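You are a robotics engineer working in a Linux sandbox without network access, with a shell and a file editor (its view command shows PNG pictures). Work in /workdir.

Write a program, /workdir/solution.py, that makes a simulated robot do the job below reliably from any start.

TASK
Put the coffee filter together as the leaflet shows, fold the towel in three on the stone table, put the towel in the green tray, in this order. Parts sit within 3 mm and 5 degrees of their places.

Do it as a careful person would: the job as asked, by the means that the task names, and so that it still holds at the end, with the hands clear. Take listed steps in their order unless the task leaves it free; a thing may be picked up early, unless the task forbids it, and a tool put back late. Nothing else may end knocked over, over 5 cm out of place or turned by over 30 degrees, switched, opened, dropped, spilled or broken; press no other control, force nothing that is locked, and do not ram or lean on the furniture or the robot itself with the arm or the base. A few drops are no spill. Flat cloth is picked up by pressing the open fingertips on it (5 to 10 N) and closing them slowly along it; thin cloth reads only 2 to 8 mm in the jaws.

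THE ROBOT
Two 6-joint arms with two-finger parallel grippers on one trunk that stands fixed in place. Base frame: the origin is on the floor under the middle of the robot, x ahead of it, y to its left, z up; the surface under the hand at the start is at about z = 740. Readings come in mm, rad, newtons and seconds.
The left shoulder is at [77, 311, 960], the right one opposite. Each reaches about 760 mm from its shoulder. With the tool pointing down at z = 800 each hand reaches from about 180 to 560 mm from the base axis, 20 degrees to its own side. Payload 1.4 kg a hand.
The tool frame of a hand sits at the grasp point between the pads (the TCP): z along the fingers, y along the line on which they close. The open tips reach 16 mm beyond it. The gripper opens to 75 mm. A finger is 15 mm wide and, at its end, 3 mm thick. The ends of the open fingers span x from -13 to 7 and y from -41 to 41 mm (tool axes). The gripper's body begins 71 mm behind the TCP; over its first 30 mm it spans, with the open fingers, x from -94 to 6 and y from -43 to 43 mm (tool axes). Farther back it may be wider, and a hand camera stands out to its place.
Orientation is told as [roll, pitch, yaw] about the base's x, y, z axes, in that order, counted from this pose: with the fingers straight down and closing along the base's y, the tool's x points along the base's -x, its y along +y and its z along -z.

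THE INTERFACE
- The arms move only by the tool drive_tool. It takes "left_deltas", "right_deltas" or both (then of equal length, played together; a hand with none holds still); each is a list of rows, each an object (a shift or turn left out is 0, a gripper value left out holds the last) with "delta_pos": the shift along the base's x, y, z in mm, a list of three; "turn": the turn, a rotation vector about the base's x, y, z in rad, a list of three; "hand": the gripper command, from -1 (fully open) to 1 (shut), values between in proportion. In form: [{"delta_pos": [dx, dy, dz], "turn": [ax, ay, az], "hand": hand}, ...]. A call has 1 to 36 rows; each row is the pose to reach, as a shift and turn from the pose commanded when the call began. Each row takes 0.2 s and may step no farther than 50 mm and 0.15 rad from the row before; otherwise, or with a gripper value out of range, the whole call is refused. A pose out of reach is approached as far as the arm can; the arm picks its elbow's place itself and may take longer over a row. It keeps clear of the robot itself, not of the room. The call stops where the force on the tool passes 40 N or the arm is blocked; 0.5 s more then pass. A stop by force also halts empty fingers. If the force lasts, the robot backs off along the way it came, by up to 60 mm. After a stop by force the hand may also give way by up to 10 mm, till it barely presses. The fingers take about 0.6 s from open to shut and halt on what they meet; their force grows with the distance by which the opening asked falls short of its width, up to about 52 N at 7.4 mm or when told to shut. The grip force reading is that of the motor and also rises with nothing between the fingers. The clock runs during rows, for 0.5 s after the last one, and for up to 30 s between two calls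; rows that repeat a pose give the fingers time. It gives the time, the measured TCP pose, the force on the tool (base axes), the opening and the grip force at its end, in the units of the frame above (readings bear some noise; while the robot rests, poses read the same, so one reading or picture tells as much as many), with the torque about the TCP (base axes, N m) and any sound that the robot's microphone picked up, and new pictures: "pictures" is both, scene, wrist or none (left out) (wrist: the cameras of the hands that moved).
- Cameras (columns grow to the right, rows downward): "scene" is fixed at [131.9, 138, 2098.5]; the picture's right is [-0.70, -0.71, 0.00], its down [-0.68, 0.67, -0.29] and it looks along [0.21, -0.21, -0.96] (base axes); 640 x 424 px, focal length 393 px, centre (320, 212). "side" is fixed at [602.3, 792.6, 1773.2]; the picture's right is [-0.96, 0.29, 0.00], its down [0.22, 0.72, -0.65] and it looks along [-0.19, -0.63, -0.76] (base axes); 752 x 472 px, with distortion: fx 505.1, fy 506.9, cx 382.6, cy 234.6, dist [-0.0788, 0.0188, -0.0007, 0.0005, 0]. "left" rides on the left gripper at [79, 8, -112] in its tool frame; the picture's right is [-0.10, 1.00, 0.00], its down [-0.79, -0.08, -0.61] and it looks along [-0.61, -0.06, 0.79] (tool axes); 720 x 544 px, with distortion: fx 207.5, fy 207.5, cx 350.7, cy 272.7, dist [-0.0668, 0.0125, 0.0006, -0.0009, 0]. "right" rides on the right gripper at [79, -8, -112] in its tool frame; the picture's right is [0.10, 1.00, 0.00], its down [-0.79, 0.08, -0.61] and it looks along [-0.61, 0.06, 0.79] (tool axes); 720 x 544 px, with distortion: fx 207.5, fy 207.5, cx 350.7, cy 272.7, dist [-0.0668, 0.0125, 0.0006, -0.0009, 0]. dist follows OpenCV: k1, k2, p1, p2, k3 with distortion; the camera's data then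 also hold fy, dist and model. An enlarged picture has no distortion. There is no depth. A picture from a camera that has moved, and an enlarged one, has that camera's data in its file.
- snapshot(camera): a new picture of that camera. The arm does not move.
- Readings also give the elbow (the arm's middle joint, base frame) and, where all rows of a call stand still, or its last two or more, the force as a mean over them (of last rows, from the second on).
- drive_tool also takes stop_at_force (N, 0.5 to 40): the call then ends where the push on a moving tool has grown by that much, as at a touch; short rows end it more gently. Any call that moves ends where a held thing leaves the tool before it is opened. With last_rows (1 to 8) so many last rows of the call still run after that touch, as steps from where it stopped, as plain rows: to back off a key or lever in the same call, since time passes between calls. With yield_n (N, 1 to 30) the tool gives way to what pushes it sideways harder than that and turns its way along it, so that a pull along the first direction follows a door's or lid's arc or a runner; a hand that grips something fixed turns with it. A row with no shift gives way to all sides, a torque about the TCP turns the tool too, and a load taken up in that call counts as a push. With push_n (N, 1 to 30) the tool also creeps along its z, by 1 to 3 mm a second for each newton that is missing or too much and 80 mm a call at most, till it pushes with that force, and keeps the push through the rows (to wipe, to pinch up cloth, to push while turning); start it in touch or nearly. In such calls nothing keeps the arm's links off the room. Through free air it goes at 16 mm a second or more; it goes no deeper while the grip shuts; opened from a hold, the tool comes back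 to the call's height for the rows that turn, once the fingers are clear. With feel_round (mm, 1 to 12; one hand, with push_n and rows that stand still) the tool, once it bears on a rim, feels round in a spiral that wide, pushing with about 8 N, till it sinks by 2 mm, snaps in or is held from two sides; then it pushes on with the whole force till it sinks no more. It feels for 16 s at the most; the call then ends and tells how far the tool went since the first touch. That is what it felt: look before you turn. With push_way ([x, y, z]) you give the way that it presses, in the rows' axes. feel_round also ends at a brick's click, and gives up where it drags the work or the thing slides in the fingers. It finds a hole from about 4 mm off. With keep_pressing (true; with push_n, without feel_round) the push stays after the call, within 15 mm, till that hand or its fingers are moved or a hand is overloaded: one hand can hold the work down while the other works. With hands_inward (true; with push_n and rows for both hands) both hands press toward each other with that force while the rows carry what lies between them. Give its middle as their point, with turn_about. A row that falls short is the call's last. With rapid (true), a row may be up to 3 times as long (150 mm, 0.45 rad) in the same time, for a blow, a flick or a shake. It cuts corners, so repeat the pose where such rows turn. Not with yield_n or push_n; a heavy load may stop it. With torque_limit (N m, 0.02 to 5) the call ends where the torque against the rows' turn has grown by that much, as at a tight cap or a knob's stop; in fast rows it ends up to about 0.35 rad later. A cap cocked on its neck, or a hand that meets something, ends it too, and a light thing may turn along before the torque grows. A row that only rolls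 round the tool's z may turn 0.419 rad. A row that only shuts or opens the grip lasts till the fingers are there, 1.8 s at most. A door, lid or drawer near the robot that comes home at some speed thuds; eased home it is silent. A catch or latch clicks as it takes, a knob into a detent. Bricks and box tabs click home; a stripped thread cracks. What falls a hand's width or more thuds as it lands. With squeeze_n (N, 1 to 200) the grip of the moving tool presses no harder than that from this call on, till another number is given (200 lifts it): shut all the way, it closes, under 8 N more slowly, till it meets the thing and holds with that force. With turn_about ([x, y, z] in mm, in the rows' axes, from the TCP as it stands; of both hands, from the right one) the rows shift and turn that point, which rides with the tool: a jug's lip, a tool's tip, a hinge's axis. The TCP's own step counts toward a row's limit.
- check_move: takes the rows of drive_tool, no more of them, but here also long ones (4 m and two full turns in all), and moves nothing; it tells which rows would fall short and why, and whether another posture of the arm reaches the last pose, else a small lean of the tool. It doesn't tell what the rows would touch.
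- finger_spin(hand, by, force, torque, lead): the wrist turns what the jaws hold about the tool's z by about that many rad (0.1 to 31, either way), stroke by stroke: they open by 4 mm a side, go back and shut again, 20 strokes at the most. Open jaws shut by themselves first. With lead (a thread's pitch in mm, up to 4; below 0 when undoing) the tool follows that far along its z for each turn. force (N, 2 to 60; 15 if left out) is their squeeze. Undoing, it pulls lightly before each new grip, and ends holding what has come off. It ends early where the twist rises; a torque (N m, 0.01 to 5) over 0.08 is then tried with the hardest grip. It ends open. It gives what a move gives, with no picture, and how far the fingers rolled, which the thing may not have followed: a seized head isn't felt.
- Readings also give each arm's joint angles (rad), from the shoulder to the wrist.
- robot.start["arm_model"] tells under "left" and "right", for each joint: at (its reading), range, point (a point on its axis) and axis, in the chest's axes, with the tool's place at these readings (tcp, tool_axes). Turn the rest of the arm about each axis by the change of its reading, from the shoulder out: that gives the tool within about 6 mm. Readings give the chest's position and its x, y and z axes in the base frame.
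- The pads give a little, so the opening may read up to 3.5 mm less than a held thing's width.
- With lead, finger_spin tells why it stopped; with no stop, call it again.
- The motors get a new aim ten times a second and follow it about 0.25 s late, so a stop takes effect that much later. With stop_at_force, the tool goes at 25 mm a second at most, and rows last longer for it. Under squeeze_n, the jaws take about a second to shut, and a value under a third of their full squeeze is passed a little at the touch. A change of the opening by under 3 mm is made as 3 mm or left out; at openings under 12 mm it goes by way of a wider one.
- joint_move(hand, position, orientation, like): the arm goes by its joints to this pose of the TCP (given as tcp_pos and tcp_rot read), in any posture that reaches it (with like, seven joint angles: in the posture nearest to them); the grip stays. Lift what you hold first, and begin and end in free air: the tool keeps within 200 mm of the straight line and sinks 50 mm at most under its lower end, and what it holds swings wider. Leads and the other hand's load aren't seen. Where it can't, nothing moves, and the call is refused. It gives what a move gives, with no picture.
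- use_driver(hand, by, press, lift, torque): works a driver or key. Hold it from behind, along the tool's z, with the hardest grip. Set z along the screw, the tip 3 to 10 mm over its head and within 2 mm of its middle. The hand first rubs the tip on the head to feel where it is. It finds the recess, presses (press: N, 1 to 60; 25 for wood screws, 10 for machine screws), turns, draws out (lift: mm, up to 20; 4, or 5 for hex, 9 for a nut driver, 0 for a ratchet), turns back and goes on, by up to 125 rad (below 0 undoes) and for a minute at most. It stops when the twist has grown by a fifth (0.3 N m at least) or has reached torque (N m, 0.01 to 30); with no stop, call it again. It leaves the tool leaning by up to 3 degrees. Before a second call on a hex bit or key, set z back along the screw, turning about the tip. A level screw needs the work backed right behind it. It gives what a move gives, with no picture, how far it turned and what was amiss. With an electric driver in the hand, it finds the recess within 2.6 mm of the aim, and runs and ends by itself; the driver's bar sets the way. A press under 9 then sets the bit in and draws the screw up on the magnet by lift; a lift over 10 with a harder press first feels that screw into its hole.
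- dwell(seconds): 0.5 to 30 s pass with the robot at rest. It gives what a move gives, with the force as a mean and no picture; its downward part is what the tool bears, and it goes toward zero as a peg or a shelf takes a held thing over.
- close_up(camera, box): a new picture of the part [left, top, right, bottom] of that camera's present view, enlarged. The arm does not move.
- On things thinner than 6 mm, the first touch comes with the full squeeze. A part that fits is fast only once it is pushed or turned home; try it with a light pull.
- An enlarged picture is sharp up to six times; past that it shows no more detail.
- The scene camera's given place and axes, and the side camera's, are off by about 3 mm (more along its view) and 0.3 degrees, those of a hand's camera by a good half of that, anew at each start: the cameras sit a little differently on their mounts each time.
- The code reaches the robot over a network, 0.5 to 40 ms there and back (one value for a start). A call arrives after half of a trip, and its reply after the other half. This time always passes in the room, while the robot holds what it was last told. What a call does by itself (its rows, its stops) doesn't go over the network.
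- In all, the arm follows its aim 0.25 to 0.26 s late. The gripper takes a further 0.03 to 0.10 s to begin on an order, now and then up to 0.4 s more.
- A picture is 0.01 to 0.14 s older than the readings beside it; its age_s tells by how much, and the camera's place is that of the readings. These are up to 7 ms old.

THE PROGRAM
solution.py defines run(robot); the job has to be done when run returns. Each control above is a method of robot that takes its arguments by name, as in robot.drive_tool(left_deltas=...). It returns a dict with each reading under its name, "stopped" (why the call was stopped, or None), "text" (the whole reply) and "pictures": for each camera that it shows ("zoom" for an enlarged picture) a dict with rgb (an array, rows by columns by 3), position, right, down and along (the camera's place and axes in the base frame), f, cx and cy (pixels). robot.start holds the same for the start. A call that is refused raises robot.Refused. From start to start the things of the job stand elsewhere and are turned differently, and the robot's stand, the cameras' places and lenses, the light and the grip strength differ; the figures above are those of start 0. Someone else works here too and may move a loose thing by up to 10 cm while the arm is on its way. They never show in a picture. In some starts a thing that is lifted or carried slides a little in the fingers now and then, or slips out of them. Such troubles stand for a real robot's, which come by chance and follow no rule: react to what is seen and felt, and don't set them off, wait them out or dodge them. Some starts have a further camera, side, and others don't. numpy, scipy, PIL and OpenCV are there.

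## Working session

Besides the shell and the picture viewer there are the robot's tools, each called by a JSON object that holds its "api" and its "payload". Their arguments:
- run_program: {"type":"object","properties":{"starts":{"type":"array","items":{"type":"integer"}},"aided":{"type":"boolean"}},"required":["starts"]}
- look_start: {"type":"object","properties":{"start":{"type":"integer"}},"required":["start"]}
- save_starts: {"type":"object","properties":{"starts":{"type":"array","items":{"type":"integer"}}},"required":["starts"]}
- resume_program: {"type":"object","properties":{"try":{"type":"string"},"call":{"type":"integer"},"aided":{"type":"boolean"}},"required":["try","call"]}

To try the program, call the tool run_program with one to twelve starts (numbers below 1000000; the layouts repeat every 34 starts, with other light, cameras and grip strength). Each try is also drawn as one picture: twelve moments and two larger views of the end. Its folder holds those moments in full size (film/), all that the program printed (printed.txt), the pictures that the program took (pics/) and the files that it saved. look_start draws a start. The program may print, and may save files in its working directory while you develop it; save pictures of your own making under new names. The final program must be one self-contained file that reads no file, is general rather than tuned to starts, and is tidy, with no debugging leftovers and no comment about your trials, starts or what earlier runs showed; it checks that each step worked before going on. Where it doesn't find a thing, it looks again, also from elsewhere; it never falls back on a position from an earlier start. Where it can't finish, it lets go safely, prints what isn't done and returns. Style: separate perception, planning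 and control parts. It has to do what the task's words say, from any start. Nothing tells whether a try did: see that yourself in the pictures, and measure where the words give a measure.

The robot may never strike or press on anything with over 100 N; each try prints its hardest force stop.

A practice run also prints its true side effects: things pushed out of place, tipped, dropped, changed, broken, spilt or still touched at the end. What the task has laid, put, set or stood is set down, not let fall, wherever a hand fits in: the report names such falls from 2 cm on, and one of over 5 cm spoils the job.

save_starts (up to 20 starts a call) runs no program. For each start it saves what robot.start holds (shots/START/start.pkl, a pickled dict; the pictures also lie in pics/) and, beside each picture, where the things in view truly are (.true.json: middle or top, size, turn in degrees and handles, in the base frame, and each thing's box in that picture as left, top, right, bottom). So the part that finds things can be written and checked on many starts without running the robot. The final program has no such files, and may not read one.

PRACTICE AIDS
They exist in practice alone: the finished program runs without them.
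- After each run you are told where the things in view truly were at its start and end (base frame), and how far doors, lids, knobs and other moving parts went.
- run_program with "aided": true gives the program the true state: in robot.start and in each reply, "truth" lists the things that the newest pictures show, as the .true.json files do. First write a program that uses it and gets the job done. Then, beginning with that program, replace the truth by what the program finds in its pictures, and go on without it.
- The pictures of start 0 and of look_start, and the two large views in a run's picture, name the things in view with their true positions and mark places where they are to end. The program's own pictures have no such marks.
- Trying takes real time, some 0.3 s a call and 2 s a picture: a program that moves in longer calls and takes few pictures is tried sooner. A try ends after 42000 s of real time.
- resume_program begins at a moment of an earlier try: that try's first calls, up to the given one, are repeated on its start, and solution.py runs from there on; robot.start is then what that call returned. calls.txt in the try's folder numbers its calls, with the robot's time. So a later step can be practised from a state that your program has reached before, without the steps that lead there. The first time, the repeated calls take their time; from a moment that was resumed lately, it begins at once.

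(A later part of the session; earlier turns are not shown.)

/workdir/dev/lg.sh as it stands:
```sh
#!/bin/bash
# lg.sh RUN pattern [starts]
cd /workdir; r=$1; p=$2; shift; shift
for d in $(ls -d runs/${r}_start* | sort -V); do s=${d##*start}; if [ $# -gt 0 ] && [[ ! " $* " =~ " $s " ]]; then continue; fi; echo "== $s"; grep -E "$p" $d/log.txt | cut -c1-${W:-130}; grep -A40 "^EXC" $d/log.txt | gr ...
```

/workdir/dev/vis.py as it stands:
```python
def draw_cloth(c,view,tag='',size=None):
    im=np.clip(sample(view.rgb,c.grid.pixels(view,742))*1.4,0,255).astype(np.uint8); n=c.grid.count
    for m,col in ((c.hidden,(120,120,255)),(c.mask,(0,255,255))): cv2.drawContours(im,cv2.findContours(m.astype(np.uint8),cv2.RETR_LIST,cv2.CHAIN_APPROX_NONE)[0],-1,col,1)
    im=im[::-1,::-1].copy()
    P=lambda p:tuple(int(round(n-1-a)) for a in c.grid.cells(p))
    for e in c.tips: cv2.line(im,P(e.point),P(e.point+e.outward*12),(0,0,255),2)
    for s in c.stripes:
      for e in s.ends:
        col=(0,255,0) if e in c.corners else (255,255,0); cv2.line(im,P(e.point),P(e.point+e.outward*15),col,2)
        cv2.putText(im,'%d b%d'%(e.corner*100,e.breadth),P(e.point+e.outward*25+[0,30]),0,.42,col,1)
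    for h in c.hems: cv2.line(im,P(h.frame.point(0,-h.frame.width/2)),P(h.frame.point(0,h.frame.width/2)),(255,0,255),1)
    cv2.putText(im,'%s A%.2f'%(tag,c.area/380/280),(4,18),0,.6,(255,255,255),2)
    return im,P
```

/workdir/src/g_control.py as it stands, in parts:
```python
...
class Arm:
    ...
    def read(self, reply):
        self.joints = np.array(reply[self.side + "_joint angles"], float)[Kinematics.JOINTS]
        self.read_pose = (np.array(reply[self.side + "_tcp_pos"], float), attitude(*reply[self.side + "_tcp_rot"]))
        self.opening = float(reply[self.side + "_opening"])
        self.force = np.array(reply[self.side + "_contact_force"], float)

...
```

View /workdir/dev/m.png

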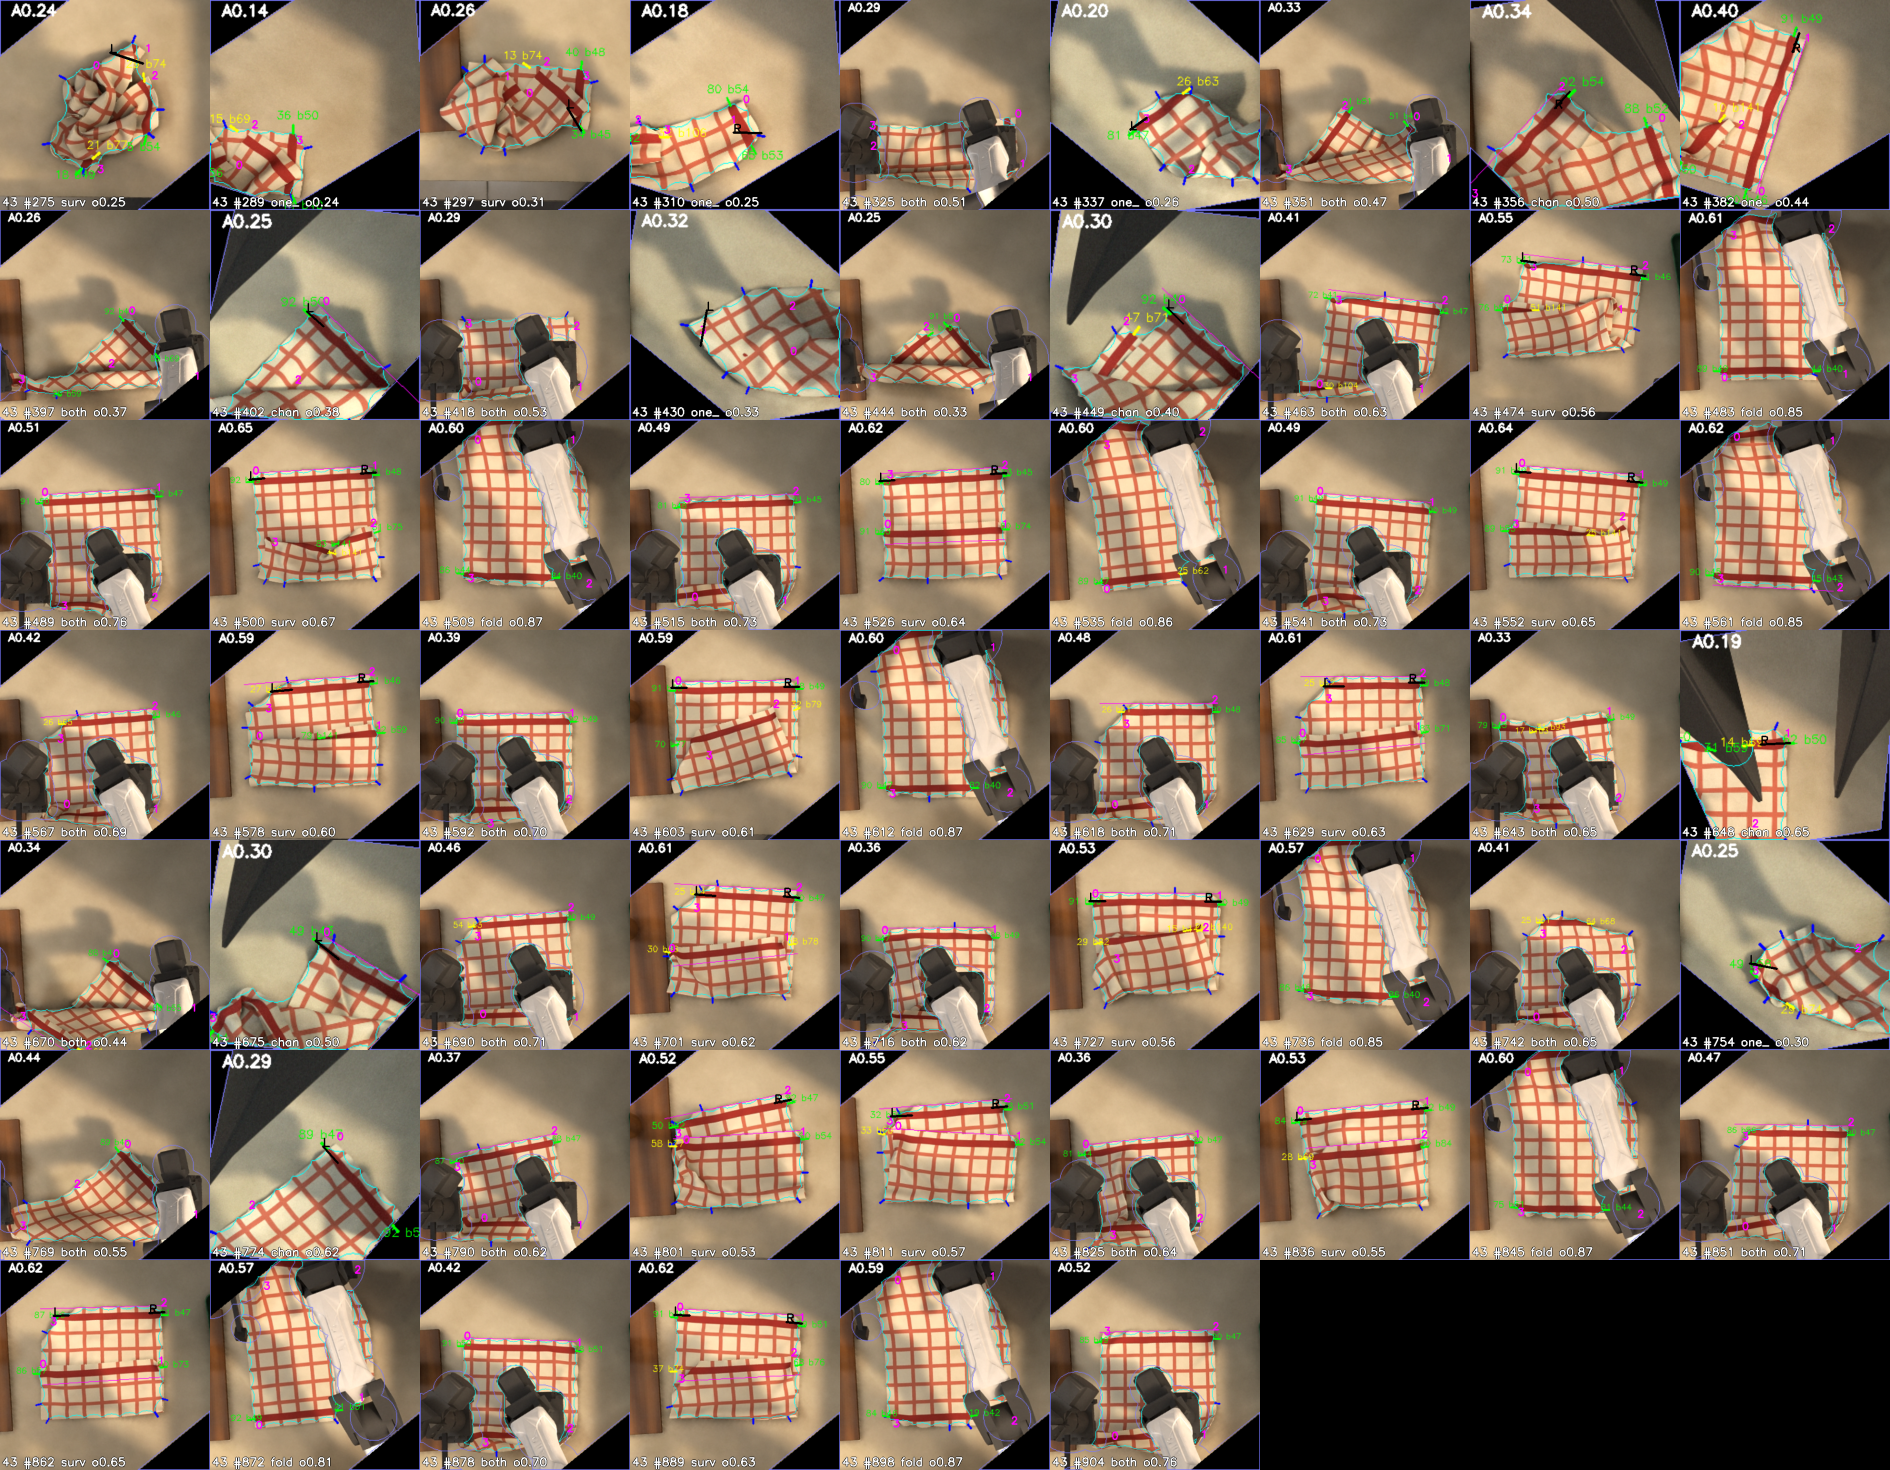

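```bash
cd /workdir; W=190 ./dev/lg.sh 039 '^OVER|^HELD' 44 50 72 74; python3 - <<'P'
import glob,re,cv2,numpy as np
ims=[]
for s in (44,50,72,74):
    L=open(f'runs/039_start{s}/log.txt').read().split('\n')
    for i,l in enumerate(L):
        if l.startswith('LAID'):
            n=int(l.split()[1][1:]); nxt=next((m for m in L[i:] if m.startswith('LOOK')),None)
            if not nxt: continue
            k=int(nxt.split()[1][1:]); a=cv2.resize(cv2.imread(f'runs/039_start{s}/top_%03d.png'%k),(300,300),interpolation=cv2.INTER_AREA)
            cv2.putText(a,' '.join(l.split()[2:8])[:40],(2,40),0,.5,(0,255,255),1); ims.append(a)
ims+=[ims[0]*0]*(-len(ims)%5); cv2.imwrite('dev/m.png',np.vstack([np.hstack(ims[i:i+5]) for i in range(0,len(ims),5)]))
P
```

```text
== 44
OVER #474 IN  b36 r0.22 p7 op 2.6 roll 0.50 tilt -0.00 [[32, -64, -118], [31, 50, 4], [23, 40, -301], [-33, 40, -263]]
HELD #474 IN  b36 r0.22 p7 [[53, -69, 7], [133, 43, 13], [-66, 25, 5], [-126, 75, 11]]
OVER #589 IN  b48 r0.20 p7 op 3.2 roll 0.50 tilt -0.00 [[38, -45, -8], [14, 49, 10], [29, -44, -278], [-19, 62, -261]]
HELD #589 IN  b48 r0.20 p7 [[106, -64, 7], [103, 47, 33], [-109, -34, 11], [-163, 63, 24]]
== 50
OVER #369 IN  b48 r0.20 p7 op 4.3 roll 0.50 tilt -0.00 [[30, -27, -156], [18, 43, 12], [-15, -44, -270], [-49, -36, -234]]
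HELD #369 IN  b48 r0.20 p7 [[-11, -13, 6], [100, 45, 32], [-163, -12, 5], [-136, 17, 39]]
== 72
OVER #382 IN  b48 r0.20 p13 op 2.8 roll 0.50 tilt -0.00 [[41, -23, -153], [18, 38, 9], [-68, 113, -294], [-18, 25, -252]]
HELD #382 IN  b48 r0.20 p13 [[-22, -36, 5], [107, 42, 42], [-164, 125, 1], [-127, 28, 8]]
OVER #494 IN  b56 r0.32 p7 op 2.8 roll 0.50 tilt -0.00 [[21, -15, -50], [7, 43, 10], [25, -69, -279], [-42, 38, -253]]
HELD #494 IN  b56 r0.32 p7 [[77, -9, 5], [103, 36, 28], [-167, -77, 19], [-157, 28, 29]]
OVER #864 IN  b36 r0.22 p7 op 3.2 roll 0.50 tilt -0.00 [[24, -19, -15], [4, 59, -13], [21, -91, -275], [-19, -2, -247]]
HELD #864 IN  b36 r0.22 p7 [[126, -11, 5], [113, 42, 26], [-89, -71, 5], [-109, 10, 14]]
== 74
OVER #369 IN  b36 r0.22 p7 op 3.1 roll 0.50 tilt -0.00 [[22, -61, 0], [-2, 49, 2], [13, -64, -278], [-44, 60, -262]]
HELD #369 IN  b36 r0.22 p7 [[126, -40, 5], [122, 42, 14], [-113, -57, 5], [-149, 75, 14]]
OVER #405 OUT b48 r0.20 p7 op 4.5 roll 1.00 tilt -0.00 [[23, -14, 0], [18, 31, -15], [42, -59, -254], [-36, 82, -229]]
HELD #405 OUT b48 r0.20 p7 [[105, -24, 35], [117, 40, 18], [-82, -52, 1], [-139, 74, 1]]
OVER #428 IN  b60 r0.16 p7 op 3.8 roll 0.75 tilt -0.00 [[12, -31, 10], [29, 20, -6], [27, -60, -250], [14, 73, -214]]
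HELD #428 IN  b60 r0.16 p7 [[92, -39, 19], [116, 17, 25], [-118, -68, 7], [-132, 87, 18]]
OVER #717 IN  b60 r0.16 p7 op 3.5 roll 0.75 tilt -0.00 [[28, -40, -15], [6, 39, 6], [13, 8, -243], [12, 90, -212]]
HELD #717 IN  b60 r0.16 p7 [[93, -62, 5], [83, 34, 21], [-124, 16, 9], [-132, 86, 16]]
```

View /workdir/dev/m.png

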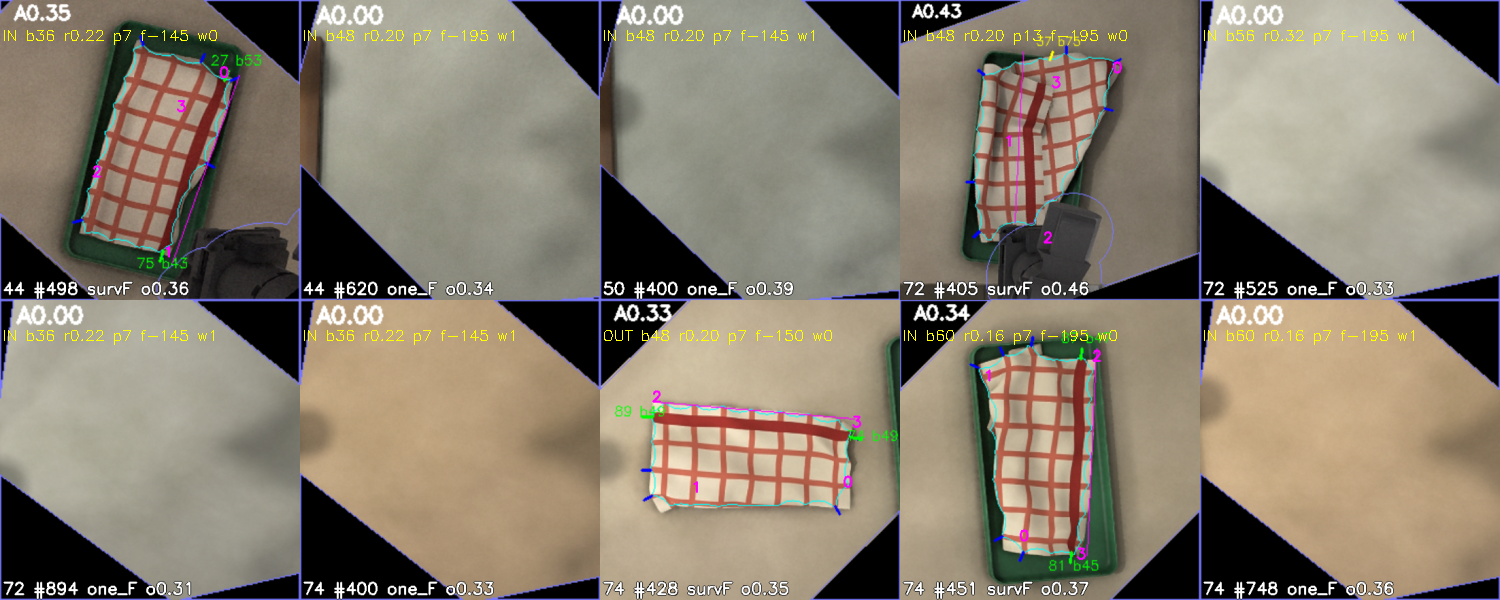

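```bash
cd /workdir; for d in runs/029_start* runs/030_start*; do echo $d $(grep -E '^LOOK' $d/log.txt | awk '{print $2 $3}' | tail -6 | tr '\n' ' '); done; grep -n "def fold" -A22 runs/029_start*/solution.py | head -60 | cut -d- -f3- | cut -c1-150
```

```text
runs/029_start0 #290both0 #308both0 #316surv1 #331surv1 #342surv2 #355surv2
runs/029_start11 #408both0 #425both0 #433surv1 #447surv0 #461both0 #469surv1
runs/029_start12 #436surv0 #447one_0 #462both0 #479both0 #489both0 #512both0
runs/029_start13 #368one_0 #382both0 #403both0 #433both0 #451both0 #461both0
runs/029_start15 #342both0 #359both0 #369both0 #377surv1 #389surv2 #401surv2
runs/029_start16 #433both0 #445one_0 #457both0 #465both0 #479one_0 #491one_0
runs/029_start2 #458both0 #477both0 #485both0 #499surv0 #510one_0 #524both0
runs/029_start4 #347one_0 #361both0 #373surv0 #385one_0 #399both0 #418both0
runs/029_start5 #348both0 #358both0 #370one_0 #385both0 #403both0 #411surv1
runs/029_start6 #372both0 #380surv1 #392one_0 #405surv0 #420one_0 #432one_0
runs/029_start7 #246surv0 #259one_0
runs/029_start8 #346surv0 #363one_0 #377both0 #391surv0 #403one_0 #415both0
runs/030_start5
runs/029_start0/solution.py:2234:    def fold(self, hem, places, lags):
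        """Carry the hands straight across the towel through places (along, z) and lay their corners down."""
        frame, hands = hem.frame, self.hands
        hands.carry({side: [stance(frame.point(along - lags[side], frame.local(hands.tip(side))[1]), z, frame.angle)
                            for along, z in places] for side in SIDES}, 25.0, best_tilt=0.3)
        done = self.both_hold()
        hands.let_go(SIDES)
        return done

    def first_fold(self, hem):
        """Turn the third that hangs from the hands back over the middle one."""
        alongs = {side: hem.frame.local(self.hands.tip(side))[0] for side in SIDES}
        end = -THIRD - Pinch.INSET - 12
        places = (NEAR + 35, TABLE_Z + 85), (end - 35, TABLE_Z + 42), (end, TABLE_Z + 12)
        self.folds = int(self.fold(hem, places, {side: along - min(alongs.values()) for side, along in alongs.items()}))

    def second_fold(self, hem, pinches):
        """Turn the far third toward the robot over the other two."""
        self.folds = 1
        if self.take(pinches):
            end = NEAR + Pinch.INSET + 15
            places = ((-Pinch.INSET - 18, TABLE_Z + 38), (-THIRD / 2 - 12, TABLE_Z + 78), (-THIRD, TABLE_Z + 96),
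                      (-1.45 * THIRD, TABLE_Z + 80), (end + 20, TABLE_Z + 45), (end, TABLE_Z + 15))

runs/029_start11/solution.py:2234:    def fold(self, hem, places, lags):
        """Carry the hands straight across the towel through places (along, z) and lay their corners down."""
        frame, hands = hem.frame, self.hands
        hands.carry({side: [stance(frame.point(along - lags[side], frame.local(hands.tip(side))[1]), z, frame.angle)
                            for along, z in places] for side in SIDES}, 25.0, best_tilt=0.3)
        done = self.both_hold()
        hands.let_go(SIDES)
        return done

    def first_fold(self, hem):
        """Turn the third that hangs from the hands back over the middle one."""
        alongs = {side: hem.frame.local(self.hands.tip(side))[0] for side in SIDES}
        end = -THIRD - Pinch.INSET - 12
        places = (NEAR + 35, TABLE_Z + 85), (end - 35, TABLE_Z + 42), (end, TABLE_Z + 12)
        self.folds = int(self.fold(hem, places, {side: along - min(alongs.values()) for side, along in alongs.items()}))

    def second_fold(self, hem, pinches):
        """Turn the far third toward the robot over the other two."""
        self.folds = 1
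        if self.take(pinches):
            end = NEAR + Pinch.INSET + 15
            places = ((-Pinch.INSET - 18, TABLE_Z + 38), (-THIRD / 2 - 12, TABLE_Z + 78), (-THIRD, TABLE_Z + 96),
                      (-1.45 * THIRD, TABLE_Z + 80), (end + 20, TABLE_Z + 45), (end, TABLE_Z + 15))

runs/029_start12/solution.py:2234:    def fold(self, hem, places, lags):
        """Carry the hands straight across the towel through places (along, z) and lay their corners down."""
        frame, hands = hem.frame, self.hands
        hands.carry({side: [stance(frame.point(along - lags[side], frame.local(hands.tip(side))[1]), z, frame.angle)
                            for along, z in places] for side in SIDES}, 25.0, best_tilt=0.3)
        done = self.both_hold()
        hands.let_go(SIDES)
        return done

    def first_fold(self, hem):
        """Turn the third that hangs from the hands back over the middle one."""
        alongs = {side: hem.frame.local(self.hands.tip(side))[0] for side in SIDES}
```

```bash
cd /workdir; wc -l src/*.py dev/*.py | tail -70
```

```text
     8 dev/e17.py
    14 dev/e18.py
    30 dev/e19.py
    21 dev/e2.py
    15 dev/e20.py
    12 dev/e21.py
    19 dev/e22.py
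    78 dev/e23.py
    29 dev/e3.py
    18 dev/e4.py
    14 dev/e5.py
    25 dev/e6.py
    43 dev/e7.py
    16 dev/e8.py
    17 dev/e9.py
     6 dev/ed.py
    41 dev/fl.py
    37 dev/harness.py
    52 dev/lib0.py
   118 dev/lib1.py
    40 dev/lib1b.py
    18 dev/mont.py
    15 dev/off.py
     6 dev/pick.py
     9 dev/t1.py
    12 dev/t10.py
    11 dev/t11.py
    40 dev/t12.py
     3 dev/t13.py
    19 dev/t14.py
    18 dev/t15.py
    13 dev/t16.py
    17 dev/t17.py
    11 dev/t18.py
    13 dev/t19.py
    27 dev/t2.py
     6 dev/t20.py
     8 dev/t21.py
    13 dev/t22.py
    14 dev/t23.py
     9 dev/t24.py
     7 dev/t25.py
    20 dev/t26.py
    17 dev/t27.py
     7 dev/t28.py
     8 dev/t29.py
    10 dev/t3.py
    11 dev/t30.py
     9 dev/t31.py
     9 dev/t32.py
    23 dev/t33.py
     8 dev/t34.py
    13 dev/t35.py
    14 dev/t36.py
    16 dev/t37.py
    16 dev/t38.py
    17 dev/t39.py
     9 dev/t4.py
     7 dev/t5.py
     9 dev/t6.py
    13 dev/t7.py
    11 dev/t8.py
    22 dev/t9.py
    89 dev/tw.py
    17 dev/undefined.py
    10 dev/v1.py
    11 dev/v2.py
    13 dev/vis.py
     6 dev/z_wrap.py
  4290 total
```

```bash
cd /workdir; cat src/m_towel_job.py
```

```text
# ======================================================================== the job: the towel

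class TowelJob:
    """Open the towel, fold it in three and lay it in the tray.

    The towel is opened by going from hold to hold. Hung from one hand, its lowest point is a corner;
    laid from two corners, it shows the others; laid from the corners of a short edge, it lies flat.
    """

    def __init__(self, bench):
        self.bench, self.rig = bench, bench.rig
        self.hands = ClothHands(bench)
        self.planner = TowelPlanner(bench.room, self.rig)
        self.span, self.ages = NARROW, dict.fromkeys(SIDES, 0)
        self.by_hem, self.folded, self.refusals = False, False, 0

    def run(self):
        troubles = 0
        for _ in range(120):
            self.hands.open_empty()
            held = self.hands.holding()
            try:
                if (self.from_table, self.from_one_hand, self.from_both_hands)[len(held)]():
                    return
            except Failure:
                self.put_down()
                troubles += 1
                if troubles > 12:
                    raise
        self.put_down()
        raise Failure("the towel does not come to lie right")

    # ---- looking

    def off_limits(self, xy):
        room = self.bench.room
        return (room.table.distance(xy) > 40) | (room.board.distance(xy) < 4)

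    def look(self, camera, middle, half):
        """The cloth round a place, in an enlarged picture."""
        view = self.rig.close_up(camera, at(middle + half * heading(np.arange(16) * np.pi / 8), TABLE_Z))
        arms = [arm for side, arm in self.rig.arms.items() if side != camera]
        return Cloth(view, middle, half, self.bench.table_colours[camera], self.off_limits,
                     lambda xy: behind_arms(arms, view.position, xy))

    def overviews(self):
        """Pictures of the table: from the scene camera with the hands parked, then from each hand."""
        self.bench.park()
        view = self.rig.picture("scene")
        if self.bench.find_again(view):
            self.planner = TowelPlanner(self.bench.room, self.rig)
        yield "scene", view
        for side in SIDES:
            self.go(self.planner.lookouts(side, self.planner.lane.point(-THIRD, 0)), 45.0, best_tilt=0.35)
            yield side, self.rig.picture(side)
            self.bench.park([side])

    def survey(self):
        """The whole towel, wherever it lies."""
        for camera, view in self.overviews():
            place = find_towel(view, self.bench.table.middle, self.bench.table_colours[camera], self.off_limits)
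            cloth = place and self.look(camera, place[0], max(place[1], 110) + 65)
            if cloth and cloth.tips:
                if camera == "scene" and not cloth.is_whole():
                    side = min(SIDES, key=lambda side: norm(self.hands.tip(side)[:2] - cloth.middle))
                    self.go(self.planner.asides(side), best_tilt=0.35)
                    cloth = self.look(camera, cloth.middle, 260.0)
                    self.bench.park()
                return cloth
        raise Failure("the towel is not to be seen")

    def accepts(self, flaw):
        """Whether a flaw of so many mm will do. Each refusal makes the next verdict a little milder."""
        good = flaw < 14 + 6 * self.refusals
        self.refusals += not good
        return good

    # ---- handling

    def go(self, choices, step=40.0, **options):
        """Follow the first of these ways that is clear."""
        self.hands.carry(self.planner.first_fit(choices, step), step, **options)

    def take(self, pinches):
        """Pinch, trying a hand that misses once more; lets go of all if one stays empty."""
        held = self.hands.pinch(pinches)
        missed = {side: pinch.deeper() for side, pinch in pinches.items() if side not in held}
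        if missed:
            self.hands.let_go(missed)
            held += self.hands.pinch(missed)
        for side, pinch in pinches.items():
            self.ages[side] = 0
            if side not in held:
                self.planner.missed.append(pinch.edge.point)
        if len(held) < len(pinches):
            self.hands.let_go(pinches)
        self.span, self.by_hem = NARROW, False
        return len(held) == len(pinches)

    def both_hold(self):
        return len(self.hands.holding()) == 2

    def put_down(self):
        """Lower what the hands still hold to the table and let go."""
        sides = self.hands.holding()
        if sides:
            middle = np.mean([self.hands.tip(side)[:2] for side in sides], axis=0)
            ways = ({side: [self.hands.stance(side) * [1, 1, 0, 1, 1]
                            + stance(share * (self.planner.lane.point(-130, 0) - middle), TABLE_Z + height, 0)]
                     for side in sides} for height in (25, 70, 140) for share in (1.0, 0.6, 0.3, 0.0))
            way = next((way for way in ways if self.planner.fits(way, 40.0)), None)
            if way:
                self.hands.carry(way)
            self.hands.let_go(sides)

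    def lift(self):
        """Lift the towel with both hands till it hangs; tells whether both still hold it."""
        stances = {side: self.hands.stance(side) for side in SIDES}
        self.go(self.planner.gathers(stances, TABLE_Z + hang_depth(self.span) + 25, max(self.span - 20, NARROW)))
        return self.both_hold()

    def stretch(self):
        """Draw the hanging towel taut; tells whether both hands still hold it."""
        planner, hands = self.planner, self.hands
        along, aside = planner.lane.local(hands.tip("left") / 2 + hands.tip("right") / 2)
        for span in np.arange(self.span, 460, 24):
            way = planner.abreast([(along, aside, TABLE_Z + hang_depth(self.span) + 25, span)])
            if not self.both_hold() or not planner.fits(way):
                break
            hands.carry(way)
            if hands.tension() > 3.2:
                break
        self.span = max(hands.span() - 5, NARROW)
        return self.both_hold()

    def lay(self):
        spans = np.arange(self.span, NARROW - 1, -50)[:3]
        self.go(itertools.chain(*map(self.planner.lays, spans)))
        self.ages = {side: 0 if self.span > TOWEL_LENGTH + 10 else age + 1 for side, age in self.ages.items()}
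        return self.both_hold()

    def turn_back(self):
        """Turn the end that hangs from the hands back on to the towel and let go."""
        lane, hands = self.planner.lane, self.hands
        end = -THIRD - Pinch.INSET - 12
        hands.carry({side: [stance(lane.point(along, lane.local(hands.tip(side))[1]), TABLE_Z + height, lane.angle)
                            for along, height in ((end - 65, 85), (end - 35, 42), (end, 12))] for side in SIDES}, 30.0)
        hands.smooth_out()

    def fold(self):
        """Lay the towel away from the robot and, if its near edge lies well, fold it; tells whether it has."""
        planner, hands = self.planner, self.hands
        self.go(planner.forward_lays(self.span), best_tilt=0.5)
        hem = self.both_hold() and planner.hem(self.look("scene", planner.lane.point(-130, 0), 240.0), -1)
        if hem and self.accepts(hem.flaw):
            hands.carry(planner.zigzag(hem, self.span), (40.0, 25.0, 25.0, 25.0, 20.0), best_tilt=0.5)
            self.folded = self.both_hold()
            hands.smooth_out()
        return self.folded

    # ---- the next step, by how the towel is held

    def from_table(self):
        """Go on with the towel as it lies; tells whether the job is done."""
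        planner, cloth = self.planner, self.survey()
        self.folded = self.folded and cloth.fold_flaw() < 34
        if self.folded:
            return self.bench.slab("tray").distance(cloth.points).max() < 4 or self.into_tray(cloth)
        hem = planner.hem(cloth, 1)
        pinches = planner.hem_pinches(hem) if hem else {}
        if len(pinches) == 2:
            if self.take(pinches):
                self.span, self.by_hem = max(self.hands.span() - 4, NARROW), self.accepts(hem.flaw)
        elif self.take(pinches or dict([planner.first_pinch(cloth)])) and pinches:
            self.go([planner.hem_pull(*pinches.popitem())], 20.0)
            self.hands.let_go(self.hands.holding())
        return False

    def from_one_hand(self):
        """Let the towel hang, lay its lower end out and take that with the other hand."""
        planner, hands = self.planner, self.hands
        side, = hands.holding()
        other = OTHER[side]
        self.bench.park([other])
        first, last = planner.tail_line(side)
        hands.carry({side: [hands.raised(side, TABLE_Z + 160)] + planner.through(side, [(first, CORNER_HANG_Z)])[side]})
        if not hands.holding([side]):
            return
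        self.rig.stand({other: [0.0]})
        view = self.rig.close_up(other, around(hands.tip(side) - [0, 0, 300], 190))
        length = float(np.clip(hang_length(view, hands.tip(side), self.bench.table_colours[other]) - 20, 200, 430))
        keep = length > 340
        hands.carry(planner.through(side, [(first, TABLE_Z + length + 25),
                                           (first + 0.3 * (last - first), TABLE_Z + length - 35),
                                           (last, TABLE_Z + max(length - 235, 30))] + [(last, TABLE_Z + 30)] * (not keep)))
        if not keep:
            hands.let_go([side])
            self.bench.park([side])
        spot = first + 0.25 * (last - first)
        self.go(planner.lookouts(other, spot), 45.0, openings={other: FULL_OPENING}, best_tilt=0.35)
        cloth = self.look(other, spot, 180.0)
        pinch = cloth.tips and planner.pinch_at(other, cloth.tip(unit(first - last)), hands.stance(side) if keep else None)
        if pinch:
            self.take({other: pinch})
            self.span = length - 60 if keep else NARROW
        elif keep:
            self.bench.park([other])
            hands.carry(planner.through(side, [(last, TABLE_Z + 30)]))
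            hands.let_go([side])

    def from_both_hands(self):
        """Fold the towel if it hangs by a whole hem. Otherwise lay it out, for a better hold."""
        by_hem, self.by_hem = self.by_hem, False
        if not self.lift() or by_hem and (self.fold() or not self.both_hold() or not self.lift()):
            return
        if (by_hem or self.stretch()) and self.lay():
            cloth = self.look("scene", self.planner.lane.point(-90, 0), 260.0)
            if self.planner.hem(cloth, 1):
                self.turn_back()
            else:
                self.change_hold(cloth)

    def change_hold(self, cloth):
        """Let go with one hand and take a corner that lies free with it."""
        planner, hands = self.planner, self.hands
        side, pinch = (planner.next_pinch(cloth, {side: hands.stance(side) for side in SIDES}, self.ages)
                       or (max(SIDES, key=self.ages.get), None))
        hands.let_go([side])
        corner = pinch and self.look(side, pinch.edge.point, 170.0).corner_near(pinch.edge.point)
        pinch = corner and planner.pinch_at(side, corner, hands.stance(OTHER[side]))
        if pinch:
            self.take({side: pinch})

    def into_tray(self, cloth):
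        """Take the folded towel by one end and draw it down into the tray."""
        side, pinch, way = self.planner.into_tray(cloth.box())
        if self.take({side: pinch}):
            self.hands.carry({side: way}, 25.0)
            self.hands.let_go([side], 32.0)
```

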